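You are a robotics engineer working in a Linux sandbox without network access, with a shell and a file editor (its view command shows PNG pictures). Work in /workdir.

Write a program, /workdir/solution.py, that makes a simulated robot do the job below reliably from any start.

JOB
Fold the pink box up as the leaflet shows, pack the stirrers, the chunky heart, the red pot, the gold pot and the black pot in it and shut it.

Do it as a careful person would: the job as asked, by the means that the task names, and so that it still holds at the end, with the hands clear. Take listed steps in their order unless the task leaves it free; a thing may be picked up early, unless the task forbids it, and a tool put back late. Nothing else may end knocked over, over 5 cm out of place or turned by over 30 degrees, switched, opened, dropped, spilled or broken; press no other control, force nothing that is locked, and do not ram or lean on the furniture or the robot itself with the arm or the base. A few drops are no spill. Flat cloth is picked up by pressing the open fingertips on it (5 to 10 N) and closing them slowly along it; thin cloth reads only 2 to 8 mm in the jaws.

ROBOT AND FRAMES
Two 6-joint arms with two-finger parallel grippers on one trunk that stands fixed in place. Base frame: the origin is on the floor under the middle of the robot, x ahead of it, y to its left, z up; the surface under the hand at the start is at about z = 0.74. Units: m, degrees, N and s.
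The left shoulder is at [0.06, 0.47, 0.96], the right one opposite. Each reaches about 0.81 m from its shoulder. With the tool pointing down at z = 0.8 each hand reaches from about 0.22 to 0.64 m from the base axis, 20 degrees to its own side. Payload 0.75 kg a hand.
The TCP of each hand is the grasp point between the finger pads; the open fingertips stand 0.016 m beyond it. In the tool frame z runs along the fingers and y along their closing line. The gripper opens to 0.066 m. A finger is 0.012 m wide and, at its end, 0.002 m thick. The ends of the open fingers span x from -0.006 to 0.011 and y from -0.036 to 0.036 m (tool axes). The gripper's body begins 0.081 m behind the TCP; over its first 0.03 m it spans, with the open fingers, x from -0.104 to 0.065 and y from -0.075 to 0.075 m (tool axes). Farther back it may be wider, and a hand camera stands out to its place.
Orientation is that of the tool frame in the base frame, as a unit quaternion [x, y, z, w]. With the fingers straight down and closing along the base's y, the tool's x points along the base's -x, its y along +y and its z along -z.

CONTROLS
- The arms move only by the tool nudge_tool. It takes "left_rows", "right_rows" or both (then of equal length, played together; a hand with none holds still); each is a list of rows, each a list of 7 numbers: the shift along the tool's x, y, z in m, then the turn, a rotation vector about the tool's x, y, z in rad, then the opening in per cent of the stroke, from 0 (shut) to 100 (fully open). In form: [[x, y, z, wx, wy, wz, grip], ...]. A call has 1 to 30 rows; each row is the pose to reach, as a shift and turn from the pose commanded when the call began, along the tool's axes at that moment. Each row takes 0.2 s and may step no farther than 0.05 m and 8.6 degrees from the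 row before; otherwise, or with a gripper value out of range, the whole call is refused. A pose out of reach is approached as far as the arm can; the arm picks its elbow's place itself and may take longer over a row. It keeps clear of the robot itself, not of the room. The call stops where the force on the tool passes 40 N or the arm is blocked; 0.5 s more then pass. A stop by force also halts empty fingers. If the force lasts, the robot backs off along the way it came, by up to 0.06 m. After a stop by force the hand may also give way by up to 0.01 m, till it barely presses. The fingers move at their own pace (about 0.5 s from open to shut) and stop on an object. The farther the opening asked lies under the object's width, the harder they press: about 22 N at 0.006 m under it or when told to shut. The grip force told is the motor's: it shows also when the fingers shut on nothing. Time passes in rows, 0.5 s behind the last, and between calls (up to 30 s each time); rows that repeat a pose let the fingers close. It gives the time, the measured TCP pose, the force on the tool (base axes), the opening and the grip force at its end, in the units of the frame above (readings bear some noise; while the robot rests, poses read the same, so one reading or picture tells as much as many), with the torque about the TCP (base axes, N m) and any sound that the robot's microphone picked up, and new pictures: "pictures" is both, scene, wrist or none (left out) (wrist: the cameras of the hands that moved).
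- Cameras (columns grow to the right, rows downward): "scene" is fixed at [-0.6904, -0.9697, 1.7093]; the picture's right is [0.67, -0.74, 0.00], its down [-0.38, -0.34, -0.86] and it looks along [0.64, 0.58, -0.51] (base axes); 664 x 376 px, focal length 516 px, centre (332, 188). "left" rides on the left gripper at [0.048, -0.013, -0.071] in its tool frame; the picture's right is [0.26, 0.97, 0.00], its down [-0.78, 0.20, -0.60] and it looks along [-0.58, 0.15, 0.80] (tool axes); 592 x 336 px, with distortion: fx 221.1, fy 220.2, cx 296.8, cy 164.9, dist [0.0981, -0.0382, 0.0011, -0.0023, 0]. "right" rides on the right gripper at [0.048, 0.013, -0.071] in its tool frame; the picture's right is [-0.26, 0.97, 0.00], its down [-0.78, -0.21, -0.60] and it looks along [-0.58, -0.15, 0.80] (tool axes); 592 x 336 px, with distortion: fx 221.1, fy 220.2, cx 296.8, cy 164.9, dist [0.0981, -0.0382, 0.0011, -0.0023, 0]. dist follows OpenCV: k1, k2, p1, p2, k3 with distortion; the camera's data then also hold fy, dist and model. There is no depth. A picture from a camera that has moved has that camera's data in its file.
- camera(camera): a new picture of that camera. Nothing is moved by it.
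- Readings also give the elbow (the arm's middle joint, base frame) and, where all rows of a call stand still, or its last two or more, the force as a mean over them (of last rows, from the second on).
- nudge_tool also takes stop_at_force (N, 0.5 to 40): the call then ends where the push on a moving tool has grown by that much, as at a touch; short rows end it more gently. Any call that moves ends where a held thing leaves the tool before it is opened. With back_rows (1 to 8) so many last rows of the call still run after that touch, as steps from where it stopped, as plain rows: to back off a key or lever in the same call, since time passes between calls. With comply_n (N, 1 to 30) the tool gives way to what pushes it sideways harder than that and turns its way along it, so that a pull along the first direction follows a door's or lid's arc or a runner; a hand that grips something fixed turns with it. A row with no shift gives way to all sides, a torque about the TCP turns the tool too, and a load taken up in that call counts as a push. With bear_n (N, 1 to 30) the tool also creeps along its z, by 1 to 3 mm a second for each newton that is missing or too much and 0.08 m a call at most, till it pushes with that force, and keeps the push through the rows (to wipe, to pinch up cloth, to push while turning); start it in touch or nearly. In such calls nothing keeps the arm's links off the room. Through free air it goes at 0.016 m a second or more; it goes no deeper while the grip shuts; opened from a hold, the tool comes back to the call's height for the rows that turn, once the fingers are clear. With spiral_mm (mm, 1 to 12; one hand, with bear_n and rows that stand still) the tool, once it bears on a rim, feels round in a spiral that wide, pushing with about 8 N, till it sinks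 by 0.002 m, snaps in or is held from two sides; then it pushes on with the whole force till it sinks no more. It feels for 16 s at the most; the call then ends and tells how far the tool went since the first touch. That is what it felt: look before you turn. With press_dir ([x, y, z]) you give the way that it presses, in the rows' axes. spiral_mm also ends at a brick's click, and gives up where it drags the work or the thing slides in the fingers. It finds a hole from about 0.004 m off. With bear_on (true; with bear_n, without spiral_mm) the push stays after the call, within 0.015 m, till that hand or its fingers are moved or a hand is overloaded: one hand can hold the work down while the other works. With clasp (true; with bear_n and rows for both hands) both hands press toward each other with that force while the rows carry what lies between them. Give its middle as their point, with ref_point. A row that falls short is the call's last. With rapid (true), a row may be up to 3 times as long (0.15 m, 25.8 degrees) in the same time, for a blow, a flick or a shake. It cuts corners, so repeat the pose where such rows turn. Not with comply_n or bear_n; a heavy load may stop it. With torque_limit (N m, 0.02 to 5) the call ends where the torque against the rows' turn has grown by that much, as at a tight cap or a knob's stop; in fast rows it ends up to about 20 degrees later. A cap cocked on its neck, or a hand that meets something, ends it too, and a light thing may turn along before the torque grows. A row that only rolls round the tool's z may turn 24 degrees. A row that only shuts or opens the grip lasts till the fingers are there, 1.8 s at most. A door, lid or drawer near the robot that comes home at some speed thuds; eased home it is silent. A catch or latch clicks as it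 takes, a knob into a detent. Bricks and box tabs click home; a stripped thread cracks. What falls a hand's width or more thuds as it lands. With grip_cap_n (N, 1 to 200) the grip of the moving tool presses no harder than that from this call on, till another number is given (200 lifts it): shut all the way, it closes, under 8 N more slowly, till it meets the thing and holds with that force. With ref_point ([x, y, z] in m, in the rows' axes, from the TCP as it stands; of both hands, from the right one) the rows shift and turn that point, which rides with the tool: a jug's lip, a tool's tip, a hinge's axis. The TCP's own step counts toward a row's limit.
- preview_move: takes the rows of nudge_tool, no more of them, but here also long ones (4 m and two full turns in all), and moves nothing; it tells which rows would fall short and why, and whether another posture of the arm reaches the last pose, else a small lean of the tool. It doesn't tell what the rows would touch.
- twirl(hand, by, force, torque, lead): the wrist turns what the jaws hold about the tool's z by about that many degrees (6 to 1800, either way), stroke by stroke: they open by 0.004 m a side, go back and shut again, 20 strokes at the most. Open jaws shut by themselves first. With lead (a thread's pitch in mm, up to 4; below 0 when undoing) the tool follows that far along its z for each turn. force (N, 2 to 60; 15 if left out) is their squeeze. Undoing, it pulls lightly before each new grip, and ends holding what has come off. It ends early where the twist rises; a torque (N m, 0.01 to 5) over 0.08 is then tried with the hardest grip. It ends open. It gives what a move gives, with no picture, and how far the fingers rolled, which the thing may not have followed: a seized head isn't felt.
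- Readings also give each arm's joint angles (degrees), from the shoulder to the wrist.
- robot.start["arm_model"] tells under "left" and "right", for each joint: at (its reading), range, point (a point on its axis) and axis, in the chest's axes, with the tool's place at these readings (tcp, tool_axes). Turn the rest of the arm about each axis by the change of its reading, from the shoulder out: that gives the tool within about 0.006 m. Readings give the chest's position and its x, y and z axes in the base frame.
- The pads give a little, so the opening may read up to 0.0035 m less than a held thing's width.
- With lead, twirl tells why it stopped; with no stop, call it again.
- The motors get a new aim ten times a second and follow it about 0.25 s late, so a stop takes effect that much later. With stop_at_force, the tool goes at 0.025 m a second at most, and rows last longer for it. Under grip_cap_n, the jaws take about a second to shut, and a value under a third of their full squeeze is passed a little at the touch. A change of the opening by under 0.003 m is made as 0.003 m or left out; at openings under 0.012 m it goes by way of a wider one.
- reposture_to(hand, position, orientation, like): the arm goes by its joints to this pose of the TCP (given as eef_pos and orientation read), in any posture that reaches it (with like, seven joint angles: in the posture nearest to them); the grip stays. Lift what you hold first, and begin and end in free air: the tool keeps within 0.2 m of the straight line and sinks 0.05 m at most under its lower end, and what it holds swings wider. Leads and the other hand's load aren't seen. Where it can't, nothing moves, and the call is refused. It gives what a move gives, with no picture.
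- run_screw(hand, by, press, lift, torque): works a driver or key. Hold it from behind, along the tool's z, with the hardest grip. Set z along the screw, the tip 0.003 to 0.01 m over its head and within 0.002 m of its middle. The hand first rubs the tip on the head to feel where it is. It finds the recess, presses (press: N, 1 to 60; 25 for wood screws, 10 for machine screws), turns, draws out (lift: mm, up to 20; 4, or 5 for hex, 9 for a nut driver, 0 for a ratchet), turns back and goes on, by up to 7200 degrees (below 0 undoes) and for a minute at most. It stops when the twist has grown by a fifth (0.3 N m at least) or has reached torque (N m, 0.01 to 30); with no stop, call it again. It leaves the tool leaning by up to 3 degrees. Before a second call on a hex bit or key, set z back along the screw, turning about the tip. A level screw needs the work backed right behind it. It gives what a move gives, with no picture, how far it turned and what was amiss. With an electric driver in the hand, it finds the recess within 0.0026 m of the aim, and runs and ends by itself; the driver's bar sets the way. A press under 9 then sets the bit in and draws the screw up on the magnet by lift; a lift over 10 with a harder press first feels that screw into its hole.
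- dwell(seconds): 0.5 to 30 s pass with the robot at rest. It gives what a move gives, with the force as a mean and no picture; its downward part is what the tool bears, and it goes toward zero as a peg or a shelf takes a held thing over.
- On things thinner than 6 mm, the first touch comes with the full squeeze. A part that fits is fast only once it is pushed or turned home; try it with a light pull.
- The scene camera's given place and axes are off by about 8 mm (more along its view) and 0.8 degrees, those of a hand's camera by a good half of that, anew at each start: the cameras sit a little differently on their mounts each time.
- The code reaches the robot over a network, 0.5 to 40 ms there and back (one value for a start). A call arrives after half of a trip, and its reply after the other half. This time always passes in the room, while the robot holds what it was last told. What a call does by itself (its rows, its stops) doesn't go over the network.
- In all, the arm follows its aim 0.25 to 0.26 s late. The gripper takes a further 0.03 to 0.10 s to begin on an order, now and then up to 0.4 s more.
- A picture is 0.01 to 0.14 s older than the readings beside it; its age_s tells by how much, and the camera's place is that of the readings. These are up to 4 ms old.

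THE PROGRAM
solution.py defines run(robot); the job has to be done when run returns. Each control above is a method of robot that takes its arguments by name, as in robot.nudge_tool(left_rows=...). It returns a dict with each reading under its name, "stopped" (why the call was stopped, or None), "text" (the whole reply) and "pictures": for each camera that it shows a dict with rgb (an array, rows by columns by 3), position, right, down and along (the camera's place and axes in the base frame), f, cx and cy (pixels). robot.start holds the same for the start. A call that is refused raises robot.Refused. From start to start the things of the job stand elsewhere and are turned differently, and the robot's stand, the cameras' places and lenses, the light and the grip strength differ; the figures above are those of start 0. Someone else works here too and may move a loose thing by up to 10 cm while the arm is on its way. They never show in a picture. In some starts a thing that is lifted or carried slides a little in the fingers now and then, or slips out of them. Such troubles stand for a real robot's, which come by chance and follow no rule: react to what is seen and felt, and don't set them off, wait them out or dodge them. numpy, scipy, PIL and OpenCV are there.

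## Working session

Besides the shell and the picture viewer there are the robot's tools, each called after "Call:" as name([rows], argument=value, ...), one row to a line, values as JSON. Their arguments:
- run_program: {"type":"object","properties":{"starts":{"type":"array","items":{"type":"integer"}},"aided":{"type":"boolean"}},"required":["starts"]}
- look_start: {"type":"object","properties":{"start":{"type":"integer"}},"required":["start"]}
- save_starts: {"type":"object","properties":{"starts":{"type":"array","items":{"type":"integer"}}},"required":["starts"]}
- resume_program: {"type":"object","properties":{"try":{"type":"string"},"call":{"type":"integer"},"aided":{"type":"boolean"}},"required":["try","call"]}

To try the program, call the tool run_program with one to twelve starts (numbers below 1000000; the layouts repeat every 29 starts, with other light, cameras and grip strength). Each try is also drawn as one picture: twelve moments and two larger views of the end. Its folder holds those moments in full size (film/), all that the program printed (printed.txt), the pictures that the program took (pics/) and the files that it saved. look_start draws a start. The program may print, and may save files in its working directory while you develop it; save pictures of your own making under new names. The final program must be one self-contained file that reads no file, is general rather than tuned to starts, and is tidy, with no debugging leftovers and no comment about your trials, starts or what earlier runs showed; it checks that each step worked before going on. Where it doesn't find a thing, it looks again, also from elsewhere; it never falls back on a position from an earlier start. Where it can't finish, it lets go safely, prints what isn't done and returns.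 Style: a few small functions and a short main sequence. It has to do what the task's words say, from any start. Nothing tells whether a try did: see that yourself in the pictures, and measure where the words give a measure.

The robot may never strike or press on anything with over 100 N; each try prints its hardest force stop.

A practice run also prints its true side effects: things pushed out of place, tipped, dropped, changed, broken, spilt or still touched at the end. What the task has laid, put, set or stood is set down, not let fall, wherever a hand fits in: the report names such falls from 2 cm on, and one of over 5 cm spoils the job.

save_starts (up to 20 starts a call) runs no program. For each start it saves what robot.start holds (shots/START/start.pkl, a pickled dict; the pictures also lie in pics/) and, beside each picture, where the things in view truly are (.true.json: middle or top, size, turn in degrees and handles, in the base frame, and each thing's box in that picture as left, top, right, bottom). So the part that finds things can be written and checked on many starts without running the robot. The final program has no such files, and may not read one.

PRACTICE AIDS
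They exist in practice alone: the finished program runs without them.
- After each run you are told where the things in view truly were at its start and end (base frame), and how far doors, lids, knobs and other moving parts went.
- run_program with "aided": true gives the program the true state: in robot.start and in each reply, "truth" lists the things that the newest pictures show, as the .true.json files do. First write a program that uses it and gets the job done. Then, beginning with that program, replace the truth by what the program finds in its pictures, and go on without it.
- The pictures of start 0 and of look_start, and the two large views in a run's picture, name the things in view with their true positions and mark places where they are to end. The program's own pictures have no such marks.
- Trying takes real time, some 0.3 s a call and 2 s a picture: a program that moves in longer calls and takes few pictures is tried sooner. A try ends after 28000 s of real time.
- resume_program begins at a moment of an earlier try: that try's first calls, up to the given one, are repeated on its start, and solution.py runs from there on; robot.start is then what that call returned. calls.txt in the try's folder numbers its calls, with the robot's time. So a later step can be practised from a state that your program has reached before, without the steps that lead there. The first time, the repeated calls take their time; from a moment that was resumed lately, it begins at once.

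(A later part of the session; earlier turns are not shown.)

```bash
cd /workdir && sed -n 420,860p solution.py
```

```text
# --------------------------------------------------------------------------------------------------- the box's shape

CARD = 0.0026
SIDE = {1: "right", -1: "left"}
END = {1: "back", -1: "front"}


def mirrored(half):
    return half + [(-x, y) for x, y in half[::-1]]


def design():
    """Each panel's parent and its outline in the flat blank (mm), whose first and last corner lie on the crease."""
    inner = [(93.6, -144.4), (91.6, -193.8), (70, -193.8), (66, -196.7), (38, -196.7), (34, -193.8)]
    wing = [(92.4, 141.7), (111.2, 153), (124.4, 170.3), (135.2, 191.5), (135.2, 278), (92.4, 294.8)]
    wall = [(96.5, -83.2), (147.7, -83.2), (147.7, 83.2), (96.5, 83.2)]
    ear = [(100, 83.2), (100, 142.7), (135.7, 142.7), (145.8, 122.8), (145.8, 83.2)]
    panels = {"base": (None, mirrored([(96.5, 86.5), (96.5, -86.5)])),
              "front wall": ("base", mirrored([(97.5, -86.5), (97.5, -137.5)])),
              "wall top": ("front wall", mirrored([(95.5, -137.5), (95.5, -144.4)])),
              "inner wall": ("wall top", mirrored(inner)),
              "back wall": ("base", mirrored([(96.3, 86.5), (96.3, 137.7)])),
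              "lid": ("back wall", mirrored([(92.4, 137.7), (92.4, 300.5)])),
              "lid flap": ("lid", mirrored([(87.7, 300.5), (75.6, 344.1)]))}
    for s, side in SIDE.items():
        panels[f"{side} lid wing"] = ("lid", [(s * x, y) for x, y in wing])
        panels[f"{side} side"] = ("base", [(s * x, y) for x, y in wall])
        for t, end in END.items():
            panels[f"{side} {end} ear"] = (f"{side} side", [(s * x, t * y) for x, y in ear])
    return panels


class Panel:
    """A panel of the blank, with its crease and with points along its edges."""

    def __init__(self, parent, outline):
        self.parent, self.outline = parent, np.c_[outline, np.zeros(len(outline))] / 1000
        a, b, middle = self.outline[0], self.outline[-1], self.outline.mean(0)
        self.pivot = (a + b) / 2 + Z * CARD / 2
        self.outward = unit(np.cross(Z, b - a))
        self.outward *= np.sign(self.outward @ (middle - a))
        self.width = ((self.outline - a) @ self.outward).max()
        self.points, self.along = along_lines(zip(self.outline, np.roll(self.outline, -1, 0)), 0.004)
        self.normals = np.cross(self.along, Z)
        self.normals *= np.sign(((self.points - middle) * self.normals).sum(1))[:, None]

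    def fold(self, degrees):
        R = rotmat(np.radians(degrees) * np.cross(self.outward, Z))
        return pose(R, self.pivot - R @ self.pivot)


def cell_of(pts):
    """The row and column of points of the flat blank in its map."""
    return np.clip(pts[:, 1] * 2000 + 420, 0, 1139).astype(int), np.clip(pts[:, 0] * 2000 + 320, 0, 639).astype(int)


def blank_map():
    """The number of the panel in each cell of the flat blank, or -1."""
    labels = np.full((1140, 640), -1, np.int16)
    for i, panel in enumerate(PANELS.values()):
        cv2.fillPoly(labels, [np.column_stack(cell_of(panel.outline)[::-1]).astype(np.int32)], i)
    return labels


PANELS = {name: Panel(*entry) for name, entry in design().items()}
BLANK = blank_map()
EDGE_OWNER = np.concatenate([[i] * len(panel.points) for i, panel in enumerate(PANELS.values())])
EDGE_POINTS = np.vstack([panel.points for panel in PANELS.values()])
EDGE_ALONG = np.vstack([panel.along for panel in PANELS.values()])
EDGE_NORMALS = np.vstack([panel.normals for panel in PANELS.values()])
EDGE_IS_CUT = BLANK[cell_of(EDGE_POINTS + 0.0015 * EDGE_NORMALS)] < 0
IN_DOUBLE_WALL = np.array([name.endswith("front ear") for name in PANELS])


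def tray(angles):
    """Where the base lies in the box's frame: on the table, or in the air if the box is "tipped" onto its lid."""
    return PANELS["base"].fold(angles["back wall"]) if angles.get("tipped") else np.eye(4)


def frames(angles):
    """Where each panel lies in the box's frame for the given angles of the creases."""
    found = {None: tray(angles)}
    for name, panel in PANELS.items():
        found[name] = found[panel.parent] @ panel.fold(angles[name]) if angles.get(name) else found[panel.parent]
    return np.array(list(found.values())[1:])


def turned(Ts, vectors):
    return np.einsum("nij,nj->ni", Ts[:, :3, :3], vectors)


def placed(Ts, pts):
    return turned(Ts, pts) + Ts[:, :3, 3]


def surface(angles, spacing):
    """Points spread over the panels, in the box's frame."""
    xs, ys = np.meshgrid(np.arange(-0.144, 0.15, spacing), np.arange(-0.19, 0.345, spacing))
    pts = np.c_[xs.ravel(), ys.ravel(), np.full(xs.size, CARD / 2)]
    owner = BLANK[cell_of(pts)]
    return placed(frames(angles)[owner[owner >= 0]], pts[owner >= 0])


def first_hit(Ts, eye, targets):
    """How far along the rays from the eye, as a share of the way to each target, the box is met."""
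    nearest = np.full(len(targets), np.inf)
    for i, T in enumerate(Ts):
        start, rays = (eye - T[:3, 3]) @ T[:3, :3], (targets - eye) @ T[:3, :3]
        share = (np.clip(start[2], 0, CARD) - start[2]) / (rays[:, 2] + 1e-12)
        hit = (share > 0) & (BLANK[cell_of(start + share[:, None] * rays)] == i)
        nearest[hit] = np.minimum(nearest[hit], share[hit])
    return nearest


def visible_edges(Ts, eye, pixel):
    """The edge points at which the eye sees pink beside a cut face or the background; `pixel` is a pixel's angle.

    Gives their panels, their places in the blank, and the ways along them and from the pink side across them."""
    owner, upper = np.tile(EDGE_OWNER, 2), np.repeat([1.0, -1.0], len(EDGE_OWNER))[:, None]
    in_blank = np.tile(EDGE_POINTS, (2, 1)) + (upper > 0) * CARD * Z
    pts, face = placed(Ts[owner], in_blank), Ts[owner, :3, 2] * upper
    along, normal = (turned(Ts[owner], np.tile(vectors, (2, 1))) for vectors in (EDGE_ALONG, EDGE_NORMALS))
    sight = pts - eye
    reach, across = np.linalg.norm(sight, axis=1), np.cross(sight, along)
    across /= np.linalg.norm(across, axis=1, keepdims=True) + 1e-12
    broad = CARD * np.abs((across * face).sum(1)) > pixel * reach
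    on_cut = np.tile(EDGE_IS_CUT, 2) & ((sight * normal).sum(1) < 0) & broad
    across *= np.sign((across * np.where(on_cut[:, None], -face, normal)).sum(1))[:, None]
    pink, close, beyond = (first_hit(Ts, eye, pts + across * (k * pixel * reach)[:, None]) for k in (-3, 0.6, 4))
    outline = ((sight * face).sum(1) < 0) & np.isinf(close) & np.isinf(beyond)
    seen = np.isfinite(pink) & (outline | on_cut & (close > 1 - 0.004 / reach))
    return owner[seen], in_blank[seen], along[seen], across[seen]


# --------------------------------------------------------------------------------------- finding the box in pictures

FINGER = np.array([(-1, 0, 16), (9, 0, 16), (9, 2, 16), (-1, 2, 16), (18, 20, -24),
                   (-25, 0, -50), (26, 0, -50), (28, 36, -50), (-25, 36, -50)]) / 1000
CAMERA_SPREAD = np.array([0.008, 0.008, 0.008, 0.002, 0.002, 0.002])


def project(pic, pts):
    """The pixels of points given in the camera's frame."""
    z = np.maximum(pts[..., 2], 1e-4)
    x, y = pts[..., 0] / z, pts[..., 1] / z
    if "dist" in pic:
        k1, k2, p1, p2, k3 = pic["dist"]
        r2 = np.minimum(x * x + y * y, 2.6)
        k = 1 + r2 * (k1 + r2 * (k2 + r2 * k3))
        x, y = x * k + 2 * p1 * x * y + p2 * (r2 + 2 * x * x), y * k + p1 * (r2 + 2 * y * y) + 2 * p2 * x * y
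    return np.stack([pic["f"] * x + pic["cx"], pic.get("fy", pic["f"]) * y + pic["cy"]], -1)


def sample(image, xy):
    rows = np.clip(xy, -9, 9999).astype(np.float32).reshape(-1, xy.shape[-2], 2)
    return cv2.remap(image, rows, None, cv2.INTER_LINEAR, borderMode=cv2.BORDER_REPLICATE).reshape(xy.shape[:-1])


class View:
    """A picture with its pinkness, its brightness and the part of it that no finger hides."""

    def __init__(self, pic, arm=None):
        self.pic, self.arm, self.told = pic, arm, camera_pose(pic)
        self.rgb = (pic["rgb"] * (arm.balance if arm else 1)).astype(np.float32)
        r, g, b = np.moveaxis(self.rgb, 2, 0)
        self.pink, self.value = np.minimum(r - g, 1.5 * (r + b - 2 * g)), np.maximum(r, np.maximum(g, b))
        free = np.ones(r.shape, np.uint8)
        if arm is not None:
            self.q = arm.q
            for side in (1, -1):
                corners = (FINGER + Y * arm.gap / 2) * [1, side, 1]
                edges = np.vstack([np.linspace(a, b, 6) for a in corners for b in corners])
                hull = cv2.convexHull(self.pixels(arm.mount @ twist(arm.error[9:]), edges).astype(np.int32))
                cv2.fillConvexPoly(free, hull, 0)
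        self.free = cv2.erode(free, np.ones((7, 7), np.uint8), borderValue=0).astype(np.float32)

    def camera(self, error=None):
        """The camera's true pose, by the arm's calibration or by another one."""
        if self.arm is None:
            return self.told
        error = self.arm.error if error is None else error
        return self.arm.correction(self.q, error) @ self.told @ twist(error[9:])

    def pixels(self, T, pts):
        return project(self.pic, apply(inv(T), pts))

    def shows(self, T, pts):
        local = apply(inv(T), pts)
        ahead = (local[..., 2] > 0.03) & (np.hypot(local[..., 0], local[..., 1]) < 1.5 * local[..., 2])
        return ahead & (sample(self.free, project(self.pic, local)) > 0.5)


def cross_lines(view, T, pts, along, across, reach):
    """Lines of pixels across projected edges, their directions and the offsets of their samples."""
    uv = view.pixels(T, pts)
    tangent = view.pixels(T, pts + along * 1e-3) - uv
    normal = tangent[:, ::-1] * [-1, 1] / (np.linalg.norm(tangent, axis=1, keepdims=True) + 1e-9)
    normal *= np.sign(((view.pixels(T, pts + across * 1e-3) - uv) * normal).sum(1))[:, None]
    steps = np.arange(-reach - 4, reach + 4.01, 0.5)
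    return uv[:, None] + steps[:, None] * normal[:, None], normal, steps


def peaks(strength, weight, xy):
    """The peak on each line that weighs most, to a fraction of a pixel, and whether there is one."""
    score = weight * ((strength >= np.roll(strength, 1, 1)) & (strength > np.roll(strength, -1, 1)))
    i, k = score.argmax(1).clip(1, strength.shape[1] - 2), np.arange(len(xy))
    a, b, c = strength[k, i - 1], strength[k, i], strength[k, i + 1]
    shift = np.clip(0.5 * (a - c) / np.minimum(a - 2 * b + c, -1e-6), -1, 1)
    return xy[k, i] + shift[:, None] * (xy[k, i + 1] - xy[k, i]), score[k, i] > 0


class Match:
    """The box's edges as they are found within `reach` pixels of where a camera at T in its frame expects them."""

    def __init__(self, view, T, angles, reach):
        Ts = frames(angles)
        owner, in_blank, along, across = visible_edges(Ts, T[:3, 3], 1 / view.pic["f"])
        pts = placed(Ts[owner], in_blank)
        distinct = np.unique(np.c_[view.pixels(T, pts) // 3, in_blank[:, 2]], axis=0, return_index=True)[1]
        hidden = IN_DOUBLE_WALL[owner] & (angles.get("inner wall", 0) > 75)
        used = np.intersect1d(distinct, np.flatnonzero(view.shows(T, pts) & ~hidden))
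        used = used if len(used) else [0]
        xy, self.normal, steps = cross_lines(view, T, pts[used], along[used], across[used], reach)
        pink, value = sample(view.pink, xy), sample(view.value, xy)
        fall, within = -ndimage.gaussian_filter1d(pink, 1.6, axis=1, order=1), np.roll(pink, 4, 1)
        allowed = (within > 0.15 * (np.roll(value, 4, 1) + 20)) & (fall > 0.045 * within)
        allowed &= (sample(view.free, xy) > 0.5) & (np.abs(steps) <= reach)
        weight = allowed * np.minimum(fall / np.maximum(within, 1), 0.12) / (1 + (steps / reach)**2)
        self.found, exists = peaks(fall, weight, xy)
        self.view, self.owner, self.pts = view, owner[used], in_blank[used]
        self.expected = np.sum((value.max(1) >= 70) | (pink.max(1) >= 12))
        self.keep(exists)

    def keep(self, chosen):
        self.owner, self.pts = self.owner[chosen], self.pts[chosen]
        self.found, self.normal = self.found[chosen], self.normal[chosen]

    def misfit(self, T, angles):
        return ((self.view.pixels(T, placed(frames(angles)[self.owner], self.pts)) - self.found) * self.normal).sum(1)


class Fit:
    """The box's place and creases that suit a picture best, sought from a guess in which some creases are loose.

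    `frame` is the place as the arm that looked has to take it, with the errors of its calibration, and `share` the
    part of the expected edges that was found."""

    def __init__(self, view, place, angles, loose=(), reaches=(14, 8, 4, 2.5), slack=1.0):
        names = [name for name in PANELS if name in loose or angles.get(name)]
        spread = np.r_[0.01, 0.01, 0.06, CAMERA_SPREAD * slack, [15 if name in loose else 2 for name in names]]
        camera, x = view.camera(), np.zeros(len(spread))

        def state(x):
            creases = {name: angles.get(name, 0) + change for name, change in zip(names, x[9:])}
            return inv(slid(place, x)) @ camera @ twist(x[3:9]), {**angles, **creases}

        def residuals(x):
            T, creases = state(x)
            return np.r_[self.match.misfit(T, creases), np.repeat([min(creases[name] + 1, 0) for name in names], 8)]

        for reach in reaches:
            self.match = Match(view, *state(x), reach)
            x = solve(residuals, spread, reach / 5, x, 2)
        T, self.angles = state(x)
        self.match.keep(np.abs(self.match.misfit(T, self.angles)) < 1.0)
        self.place, self.frame = slid(place, x), camera @ inv(T)
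        found, expected = len(self.match.owner), self.match.expected
        self.share, self.score = found / (expected + 20), 2 * found - expected - 2 * np.sum((x / spread)**2)


def search(view, near, angles, span):
    """How well, and where within `span` of a guess, the box covers the most pink and the least of other colours."""
    is_pink = view.pink > 0.12 * (view.value + 20)
    evidence = view.free * np.where(is_pink, 1, -1.0 * (view.value > 70))
    evidence = cv2.resize(evidence, None, fx=0.25, fy=0.25, interpolation=cv2.INTER_AREA)
    outlines = [apply(T, panel.outline) for T, panel in zip(frames(angles), PANELS.values())]
    corners, cuts = np.vstack(outlines), np.cumsum([len(outline) for outline in outlines[:-1]])

    def covered(pixels):
        mask = np.zeros(evidence.shape, np.uint8)
        for outline in np.split(pixels.clip(-2000, 2000).astype(np.int32), cuts):
            cv2.fillPoly(mask, [outline], 1, shift=2)
        return np.vdot(evidence, mask)

    for step, turn, count in ((0.02, 0.1, int(span / 0.02)), (0.005, 0.025, 4)):
        shifts, options = step * np.mgrid[-count:count + 1, -count:count + 1, 0:1].reshape(3, -1).T, []
        for yaw in turn * np.arange(-8, 9):
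            T = slid(near, [0, 0, yaw])
            scores = [covered(pixels) for pixels in view.pixels(view.camera(), apply(T, corners) + shifts[:, None])]
            options.append((max(scores), shifted(T, shifts[np.argmax(scores)])))
        score, near = best(options)
    return score / (np.sum(evidence > 0.5) + 1), near


def best(options):
    """The option with the highest score, which is its first entry."""
    return max(options, key=lambda option: option[0])


# --------------------------------------------------------------------------------- calibrating the arms on the blank

FINGER_LINES = np.array([[(-0.8, 32.9, 16), (8.9, 32.9, 15.9)], [(-14.6, 36.5, -24), (-0.8, 32.9, 16)],
                         [(8.9, 35.1, 16), (17.2, 51.5, -24)]]) / 1000
FINGER_POINTS, FINGER_ALONG = along_lines([*FINGER_LINES, *(FINGER_LINES * [1, -1, 1])], 0.0018)
PINK = np.array([1.36, 1.0, 1.0])
ARM_SPREAD = np.r_[np.radians([1, 1, 1, 3, 3, 3, 1, 0.7, 0.5, 0.4, 0.4, 0.4]), [0.004] * 3]
# the hand, a spot on the blank, the hand's yaw, pitch and roll, and the camera's distance
SIGHTS = [("right", (0, 0), 0, -8, 0, 0.32), ("right", (0, 0.2), -25, -12, 0, 0.25),
          ("right", (0.02, 0.14), 90, 10, 0, 0.25), ("right", (0.02, -0.02), 120, 15, 15, 0.22),
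          ("right", (0, -0.08), 70, 0, -15, 0.2), ("left", (0, -0.1), -75, 0, 0, 0.3),
          ("left", (0, -0.1), -20, 0, -15, 0.25), ("left", (0, -0.13), -80, 0, 0, 0.18),
          ("left", (0, 0), -80, 30, 0, 0.27), ("left", (0.02, -0.12), -135, 5, 15, 0.24),
          ("right", (0.06, 0.1), 40, 25, 0, 0.2)]


class Fingers:
    """The edges of the dark, open fingers in a hand's picture, which tell how its camera sits."""

    def __init__(self, view):
        self.view, self.offset = view, np.zeros(6)
        outward = FINGER_POINTS - np.array([0.004, 0.039, -0.014]) * np.where(FINGER_POINTS[:, 1:2] > 0, 1, [1, -1, 1])
        for reach in (26, 16, 8, 4, 3):
            T = view.arm.mount @ twist(self.offset)
            xy, normal, steps = cross_lines(view, T, FINGER_POINTS, FINGER_ALONG, outward, reach)
            value = sample(view.value, xy)
            rise = ndimage.gaussian_filter1d(value, 2, axis=1, order=1)
            found, exists = peaks(rise, rise * (rise > 4) * (np.roll(value, 7, 1) < 75) * (np.abs(steps) <= reach), xy)
            self.pts, self.found, self.normal = FINGER_POINTS[exists], found[exists], normal[exists]
            self.offset = solve(self.misfit, ARM_SPREAD[9:], reach / 10, self.offset)
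        self.count = np.sum(np.abs(self.misfit(self.offset)) < 0.5)

    def misfit(self, offset):
        return ((self.view.pixels(self.view.arm.mount @ twist(offset), self.pts) - self.found) * self.normal).sum(1)


def adjust(rig, place, matches, fingers):
    """Fits both arms' errors and the blank's place to all matches; gives the place and the worst picture's misfit."""
    def misfits(x):
        errors = {rig.left: x[:15], rig.right: x[15:30]}
        return ([match.misfit(inv(slid(place, x[30:])) @ match.view.camera(errors[match.view.arm]), {}) for match in matches]
                + [2 * seen.misfit(errors[arm][9:]) for arm, seen in fingers.items()])

    x = np.r_[rig.left.error, rig.right.error, np.zeros(3)]
    for scale in (5, 0.7):
        x = solve(lambda x: np.concatenate(misfits(x)), np.r_[ARM_SPREAD, ARM_SPREAD, 0.1, 0.1, 0.3], scale, x)
    for arm, error in zip(rig.arms, (x[:15], x[15:30])):
        arm.error, arm.aim = error, fk(arm.hand, true_joints(arm.aim_q, error))
    return slid(place, x[30:]), max(np.median(np.abs(misfit)) for misfit in misfits(x)[:len(matches)])


def viewpoint(arm, target, yaw, pitch, roll, distance):
    """The pose from which a hand's camera sees a point just before its fingertips."""
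    R = down(yaw, pitch, roll)
    return arm.within_reach(pose(R, target - R @ (unit([-0.36, 0, 0.93]) * distance + arm.mount[:3, 3])))


def balance_colours(view):
    """Sets the camera's gains so that the card, if it fills much of the picture, has its usual pink."""
    card = (view.pink > 0.07 * (view.value + 20)) & (view.value > 90)
    if card.mean() > 0.08:
        colour = np.median(view.pic["rgb"][card], axis=0)
        view.arm.balance = PINK * colour[1] / colour
    return View(view.pic, view.arm)


def sight_blank(rig, place, fingers):
    """Looks at the blank from many sides; gives its place if all pictures agree."""
    matches, worst = [], np.inf
    for hand, spot, *how in SIGHTS:
        arm, other = rig.arms if hand == "left" else rig.arms[::-1]
        T = viewpoint(arm, apply(place, [*spot, 0]), *how)
        if not arm.reaches(T):
            continue
        rig.park(other)
        rig.swing(arm, T, gap=STROKE)
        view = balance_colours(rig.look(arm))
        fingers[arm] = max(fingers[arm], Fingers(view), key=lambda seen: seen.count)
        fit = Fit(view, place, {}, slack=3)
        if fit.share < 0.6:
            fit = Fit(view, search(view, place, {}, 0.1)[1], {}, reaches=(24, 14, 8, 4, 2.5), slack=5)
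        if fit.share > 0.6:
            matches.append(fit.match)
            place, worst = adjust(rig, place, matches, fingers)
    enough = all(sum(match.view.arm is arm for match in matches) >= 3 for arm in rig.arms)
    return place if enough and worst < 2 else None


def calibrate(rig):
    """Finds the blank in the room in front of the robot and, with it, the errors of both arms; gives its place."""
    pictures = rig.robot.start["pictures"]
    fingers = {arm: Fingers(View(pictures[arm.hand], arm)) for arm in rig.arms}
    for arm in rig.arms:
        arm.error[9:] = fingers[arm].offset
    views = [View(pictures["scene"]), View(pictures["right"], rig.right)]
    for _ in range(3):
        _, guess = best([search(view, flat(0.38, -0.08, np.pi), {}, 0.24) for view in views])
        place = sight_blank(rig, guess, fingers)
        if place is not None:
            return place
        for arm in rig.arms:
            arm.error[:9] = 0
            rig.park(arm)
        views = [View(rig.call("camera", camera="scene")["pictures"]["scene"]), rig.look(rig.right)]
    raise Trouble("the blank is not found")


# ------------------------------------------------------------------------------------------ keeping track of the box

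def best_fit(view, states, guesses):
    """The best fit that begins at one of the states (place, angles), with one of the guesses for its creases."""
    fits = [Fit(view, place, {**angles, **guess}, guess) for place, angles in states for guess in guesses or [{}]]
    return max(fits, key=lambda fit: fit.score)


class Box:
    """What is known of the box: its place on the table and the angles of its creases."""

    def __init__(self, rig, place):
        self.rig, self.place, self.angles = rig, place, {}

    def tipped(self):
        return self.angles.get("tipped", False)

    def postures(self):
        """The angles as they are known and, while the box can rock between its base and its lid, after that."""
        rocked = {**self.angles, "tipped": not self.tipped()}
        return [self.angles, rocked] if 20 < self.angles.get("back wall", 0) < 45 else [self.angles]

    def look(self, arm, hand, *guesses):
        """Finds the box from a pose of the hand in its frame, with guesses for the creases that may have moved.

        Gives the box's frame for this arm. Where the box is not where it was, it is sought, also from higher up."""
        for height in (0, 0, 0.1, 0, 0.18, 0):
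            self.rig.swing(arm, arm.within_reach(raised(self.place @ hand, height)), gap=STROKE)
            view = self.rig.look(arm)
            fit = best_fit(view, [(self.place, self.angles)], guesses)
            if fit.share < 0.75:
                elsewhere = [(search(view, self.place, angles, 0.16)[1], angles) for angles in self.postures()]
                fit = max(fit, best_fit(view, elsewhere, guesses), key=lambda fit: fit.score)
            if fit.share > 0.55:
```

View /workdir/runs/101_start170/film.png

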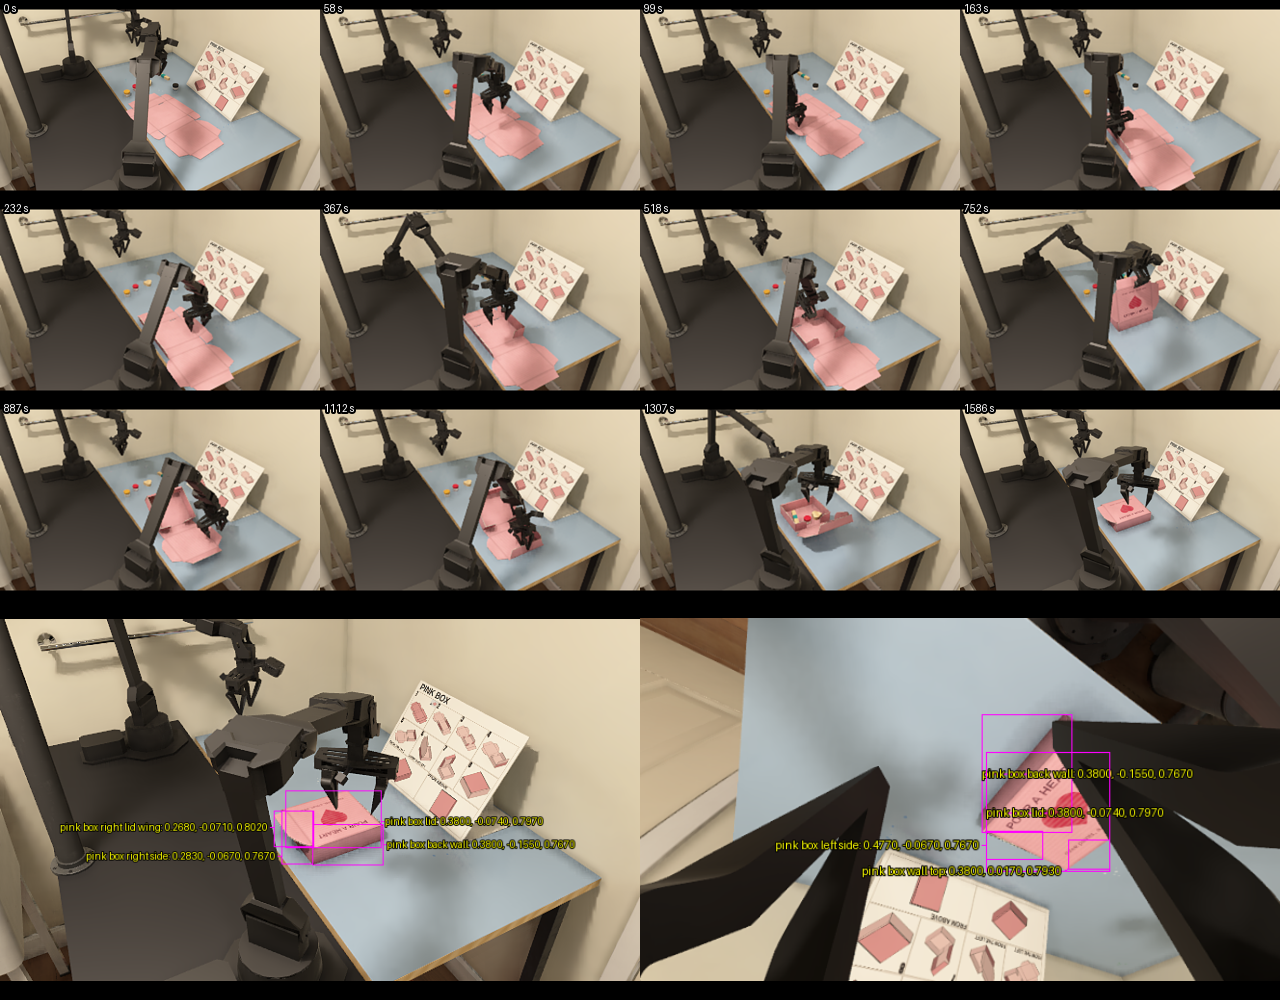

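```bash
cd /workdir && sed -n 860,1130p solution.py
```

```text
            if fit.share > 0.55:
                moved = apart(fit.place, self.place)[0]
                self.place, self.angles = fit.place, fit.angles
                if moved < 0.025 and not height:
                    return fit.frame
        raise Trouble("the box is not found")


def either(name, angles):
    return [{name: angle} for angle in angles]


def above(x, y, height, closing=X, lean=0):
    """A pose in the box's frame from which a hand looks at it."""
    return hand_at(np.eye(4), [x, y, height], slant(Y, lean), closing)


CREASE_VIEWS = {"right side": above(0.04, 0.15, 0.12), "left side": above(-0.04, 0.15, 0.12),
                "right lid wing": above(0.05, 0.29, 0.12), "left lid wing": above(-0.03, 0.29, 0.12),
                "lid flap": above(0.08, 0.28, 0.12), "wall top": above(0.09, -0.08, 0.14, -Y)}
TRAY_VIEW = above(0.05, 0.1, 0.15)
FRONT_VIEW = above(0.08, -0.14, 0.15, -Y, 25)
LID_VIEW = above(0.05, 0.27, 0.24, X, -5)
FLAP_VIEW = above(0.11, -0.15, 0.1, -Y, 45)


# ---------------------------------------------------------------------------------------------------- creasing flaps

# spots on each crease at which the right hand may stand astride it
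STANCES = {"right side": [(0.0965, 0), (0.0965, 0.04), (0.0965, 0.07)], "left side": [(-0.0965, 0.04), (-0.0965, 0.07)],
           "right lid wing": [(0.0924, 0.22)], "left lid wing": [(-0.0924, 0.24)],
           "lid flap": [(0, 0.3005)], "wall top": [(0, -0.1444)]}


class Straddle:
    """The right hand astride a flap: one finger stands on the panel beside the crease, the other beyond the flap's edge."""

    def __init__(self, rig, frame, name):
        outward = PANELS[name].outward
        self.rig, self.arm, self.side = rig, rig.right, np.sign(outward @ (Y - X))
        self.width = 0.0494 if name == "wall top" else PANELS[name].width
        self.floor, self.inside, self.press = CARD, 0.009, 0
        stances = [frame @ pose(rz(np.arctan2(-outward[1], -outward[0])), [*spot, 0]) for spot in STANCES[name]]
        self.ease, self.frame = best([(self.room(T) - 0.06 * i, T) for i, T in enumerate(stances)])

    def at(self, lean, gap, height=0.0, further=0.0):
        """The hand with its standing finger `inside` the crease, or a little further."""
        tip = [self.inside + further, 0, self.floor + height + 0.002 * np.sin(np.radians(max(lean, 0)))]
        return hand_at(self.frame, tip, slant(X, -lean), self.side * X, self.side * gap / 2)

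    def room(self, stance):
        """How well, up to 1, a stance keeps the arm from being stretched and the hand from the robot's stand."""
        self.frame = stance
        poses = self.at(0, STROKE, 0.075), self.at(-2.5, STROKE), self.at(44, 0.045)
        elbow = min(self.arm.motors(T)[2] if self.arm.reaches(T) else -9 for T in poses)
        return min(1, (elbow - 0.35) / 0.35, (poses[0][0, 3] - 0.255) / 0.02)

    def most_lean(self):
        return next((lean for lean in range(44, 12, -4) if self.arm.reaches(self.at(lean, 0.02, further=0.004))), 12)

    def push(self, most=31):
        """The push of the standing finger, eased where the reading nears the robot's limit or has passed it."""
        self.press *= 0.8 if np.linalg.norm(self.arm.force) > most or "its limit" in self.rig.stopped else 1
        return -self.press * Z

    def seat(self, rest, press, inside):
        """Stands one finger on the panel and closes the other on the flap's edge; gives how far that stands out."""
        rig, arm, lean = self.rig, self.arm, -2.5 if rest < 4 else -1.0
        span = self.width * np.cos(np.radians(rest))
        self.press, self.inside = press, min(inside, max(STROKE - span - 0.008, (STROKE - span) * 0.55))
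        wide = min(STROKE, span + self.inside + 0.01)
        rig.swing(arm, self.at(lean, wide, 0.075), gap=wide)
        rig.go(arm, self.at(lean, wide, 0.012))
        rig.go(arm, self.at(lean, wide), speed=0.006, push=-5 * Z)
        self.floor = arm.tip(self.frame, self.side * wide / 2)[2]
        rig.go(arm, *[self.at(lean, wide)] * 2, push=-press * Z)
        gaps = np.linspace(wide, span + self.inside - 0.002, 4)[1:]
        rig.go(arm, *[self.at(lean, gap) for gap in gaps], gap=gaps, grip_cap_n=10)
        return span

    def stroke(self, rest, top):
        """Rolls the hand about the standing finger, so that the other one lifts the flap's edge by friction."""
        rig, arm = self.rig, self.arm
        span = self.seat(rest, 25, 0.009)
        rig.go(arm, arm.aim, gap=span - 0.006)
        for lean in np.arange(12, min(top, self.most_lean()) + 1, 8):
            rig.go(arm, self.at(lean, arm.gap, further=0.002), gap=arm.gap - 0.008, speed=0.006,
                   push=self.push(24 if lean == 12 else 31), grip_cap_n=11 - 0.13 * lean)
            if arm.squeeze < 1:
                break
        if arm.squeeze > 0.5:
            rig.wait(7)
        self.leave(lean)

    def opening(self, angle, lean):
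        """The gap at which the outer finger holds the flap at an angle, by its face or by its tip."""
        angle, lean = np.radians([angle, lean])
        rise, tilt = CARD / 2 + 0.002 * np.sin(lean), angle - lean
        face = self.width * np.cos(tilt) + CARD / 2 * np.sin(tilt) + self.inside * np.cos(lean) - rise * np.sin(lean)
        if angle <= np.pi / 2:
            return face
        return max(face, (CARD / 2 + self.inside * np.sin(angle) + rise * np.cos(angle)) / np.sin(tilt))

    def turn_over(self, rest, top):
        """Closes on a flap that is well up and rolls it over, then holds it till the crease has set."""
        self.seat(rest, 20, 0.04)
        top = min(top, 70 + 2600 * self.inside)
        upright = min(90, top - 10)
        angles = np.r_[np.linspace(rest, upright, 4)[1:], np.linspace(upright, top, 7)[1:]]
        leans = np.interp(angles, [min(70, rest), 130], [-1, min(40, self.most_lean())])
        gaps = np.array([self.opening(*state) for state in zip(angles, leans)])
        for part in np.split(np.arange(9), [3, 5, 7]):
            self.rig.insist(self.arm, *[self.at(leans[i], gaps[i]) for i in part], gap=gaps[part] - 0.0015, speed=0.005,
                            push=self.push(), grip_cap_n=14)
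        self.rig.wait(9)
        self.leave(leans[-1])

    def leave(self, lean):
        """Opens the hand fully, so that the flap springs back clear of it, and takes it up."""
        rig, arm = self.rig, self.arm
        rig.go(arm, *[self.at(lean, arm.gap)] * 2, gap=arm.gap, push=-8 * Z)
        rig.go(arm, self.at(0.3 * lean, STROKE, 0.002), gap=[STROKE], speed=0.008, push=0 * Z)
        rig.go(arm, self.at(0, STROKE, 0.08))


def crease(rig, box, name, goal, top):
    """Bends a flap, as far as `top` degrees, until it springs back to no less than the goal."""
    rest, tipped = box.angles.get(name, 0), box.tipped()
    for slack in np.arange(-5, 6).clip(0):
        frame = box.look(rig.right, CREASE_VIEWS[name], *either(name, np.arange(rest, max(0.7 * top, rest + 1), 15)))
        rest = box.angles[name]
        if rest >= goal - slack:
            return
        if box.tipped() != tipped:
            raise Trouble("the box has rocked over")
        if rest > 33:
            Straddle(rig, frame, name).turn_over(rest, top)
        else:
            Straddle(rig, frame, name).stroke(max(rest, 0), min(top, 44))
    raise Trouble(f"the {name} does not stay folded")


def handiest_wall(box):
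    """The side whose wall is up and that lies best for the right hand."""
    return max(SIDE, key=lambda s: (box.angles.get(f"{SIDE[s]} side", 0) > 55, s * (box.place[0, 3] - 0.355)))


def slide_box(rig, box, x, y, tipped=False):
    """Slides the box, squared up, to a place by one of its raised side walls; gives its frame there.

    With its back wall up the box rests either on its base or, `tipped`, on its lid."""
    arm, goal = rig.right, flat(x, y, np.pi)
    for _ in range(4):
        back = box.angles.get("back wall")
        postures = [{"tipped": state, "back wall": back} for state in (False, True) if back]
        frame = box.look(arm, CREASE_VIEWS[f"{SIDE[handiest_wall(box)]} side"], *postures)
        distance, turn = apart(box.place, goal)
        if distance < 0.008 and turn < 0.06 and box.tipped() == tipped:
            return frame
        s, before = handiest_wall(box), tray(box.angles)
        grip = hand_at(np.eye(4), [s * 0.0965, 0.03, 0.026], -Z, X)
        overhang = 0.051 * np.cos(np.radians(box.angles[f"{SIDE[s]} side"]))
        astride = frame @ before @ shifted(grip, s * X * max(overhang - 0.018, 0))
        rig.swing(arm, raised(astride, 0.07), gap=0.054)
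        rig.go(arm, astride)
        rig.go(arm, frame @ before @ grip, gap=0, grip_cap_n=200)
        box.angles["tipped"] = tipped
        after = tray(box.angles)
        way = [blend(frame, goal @ inv(box.place) @ frame, t) @ blend(before, after, t) for t in (0.2, 0.4, 0.6, 0.8, 1, 1)]
        rig.go(arm, *[T @ grip for T in way], speed=0.015)
        box.place = laid_flat(arm.aim @ inv(after @ grip))
        rig.go(arm, arm.aim, gap=0.045)
        rig.go(arm, raised(arm.aim, 0.07))
    raise Trouble("the box does not slide to its place")


def pin(rig, arm, frame, spot, toward, lean, force):
    """Holds the box down with the fingertips."""
    def at(height):
        return hand_at(frame, [*spot, height], slant(toward, lean), -Y)

    rig.swing(arm, at(0.1), gap=0)
    rig.go(arm, at(0.015))
    rig.go(arm, at(CARD), speed=0.006, push=-5 * Z)
    rig.go(arm, *[at(arm.tip(frame)[2])] * 2, push=-force * Z)


def unpin(rig, arm):
    rig.go(arm, raised(arm.aim, 0.003), push=0 * Z)
    rig.go(arm, raised(arm.aim @ pose(p=-0.06 * Z), 0.045))


# ---------------------------------------------------------------------------------------------------------- the tray

def raise_sides(rig, box):
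    """Creases the side wall that is easier to get at, and the other one after sliding the box to a good place."""
    first = max(SIDE, key=lambda s: Straddle(rig, box.place, f"{SIDE[s]} side").ease)
    goals, tops, places = {1: 72, -1: 81}, {1: 127, -1: 142}, {1: 0.394, -1: 0.345}
    crease(rig, box, f"{SIDE[first]} side", 62, tops[first])
    for s in (-first, first):
        if box.angles.get(f"{SIDE[s]} side", 0) < goals[s]:
            slide_box(rig, box, places[s], -0.2)
            crease(rig, box, f"{SIDE[s]} side", goals[s], tops[s])
    slide_box(rig, box, 0.36, -0.2)


def swing_ear(rig, frame, s, t, leaning, rest, top=148):
    """Pinches an ear from above, sets its leaning wall upright and swings it about its crease."""
    def at(angle, side, wall=88.0, height=0.028):
        root = [s * (0.0965 + 0.04 * np.cos(np.radians(wall))), t * 0.0832, 0]
        return hand_at(frame @ pose(rz(s * t * np.radians(angle)), root), [0, t * 0.034, height], -Z, side * X)

    arm = rig.right
    side = min((1, -1), key=lambda side: abs(arm.motors(arm.within_reach(at((rest + top) / 2, side)))[5]))
    rig.swing(arm, at(rest, side, leaning, 0.09), gap=0.034)
    rig.go(arm, at(rest, side, leaning))
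    rig.go(arm, at(rest, side), gap=0, grip_cap_n=200)
    rig.go(arm, *[at(angle, side) for angle in np.linspace(rest, top, 13)], speed=0.012)
    rig.wait(8)
    rig.go(arm, *[at(angle, side) for angle in np.linspace(top, 0.6 * top, 5)[1:]])
    rig.go(arm, at(0.6 * top, side, leaning), gap=0.02)
    rig.go(arm, raised(arm.aim, 0.07))


def fold_ear(rig, box, frame, s, t):
    """Folds one ear in till it stays; gives the box's frame as last seen."""
    name = f"{SIDE[s]} {END[t]} ear"
    for _ in range(3):
        swing_ear(rig, frame, s, t, box.angles[f"{SIDE[s]} side"], box.angles.get(name, 0))
        box.angles[name] = 86
        frame = box.look(rig.right, TRAY_VIEW, *either(name, (0, 30, 60, 86)))
        if box.angles[name] > 76:
            return frame
    raise Trouble(f"the {name} does not stay folded")


def fold_ears(rig, box):
    for s in (-1, 1):
        frame = box.look(rig.right, TRAY_VIEW)
        pin(rig, rig.left, frame, (-s * 0.075, -0.183), Y, 35, 12)
        for t in (-s, s):
            frame = fold_ear(rig, box, frame, s, t)
        unpin(rig, rig.left)
    rig.park(rig.left)


def lift_front(rig, frame):
    """The left hand slips a finger under the inner wall's lifted edge and pushes the front wall upright."""
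    def through(*spots, **options):
        rig.go(rig.left, *[hand_at(frame, [0, y, z], slant(Y, 40), -Y, STROKE / 2) for y, z in spots], **options)

    through((-0.215, 0.1), (-0.215, 0.012), gap=STROKE)
    through((-0.208, 0.002), (-0.188, 0.002), speed=0.004)
    through((-0.178, 0.012), (-0.164, 0.025), (-0.14, 0.035), (-0.115, 0.038), (-0.1, 0.04), (-0.0845, 0.04), speed=0.003)
    rig.wait(8)
    through((-0.12, 0.04), (-0.19, 0.06), (-0.2, 0.13))


def raise_front(rig, box):
    for _ in range(3):
        crease(rig, box, "wall top", 9, 36)
        pin(rig, rig.right, box.place, (0, 0.03), -Y, 25, 22)
        lift_front(rig, box.look(rig.left, FRONT_VIEW))
        unpin(rig, rig.right)
        rig.park(rig.left)
        box.look(rig.right, CREASE_VIEWS["wall top"], *either("front wall", (0, 20, 40, 55)))
        if box.angles["front wall"] > 35:
            return
    raise Trouble("the front wall does not stay up")
```

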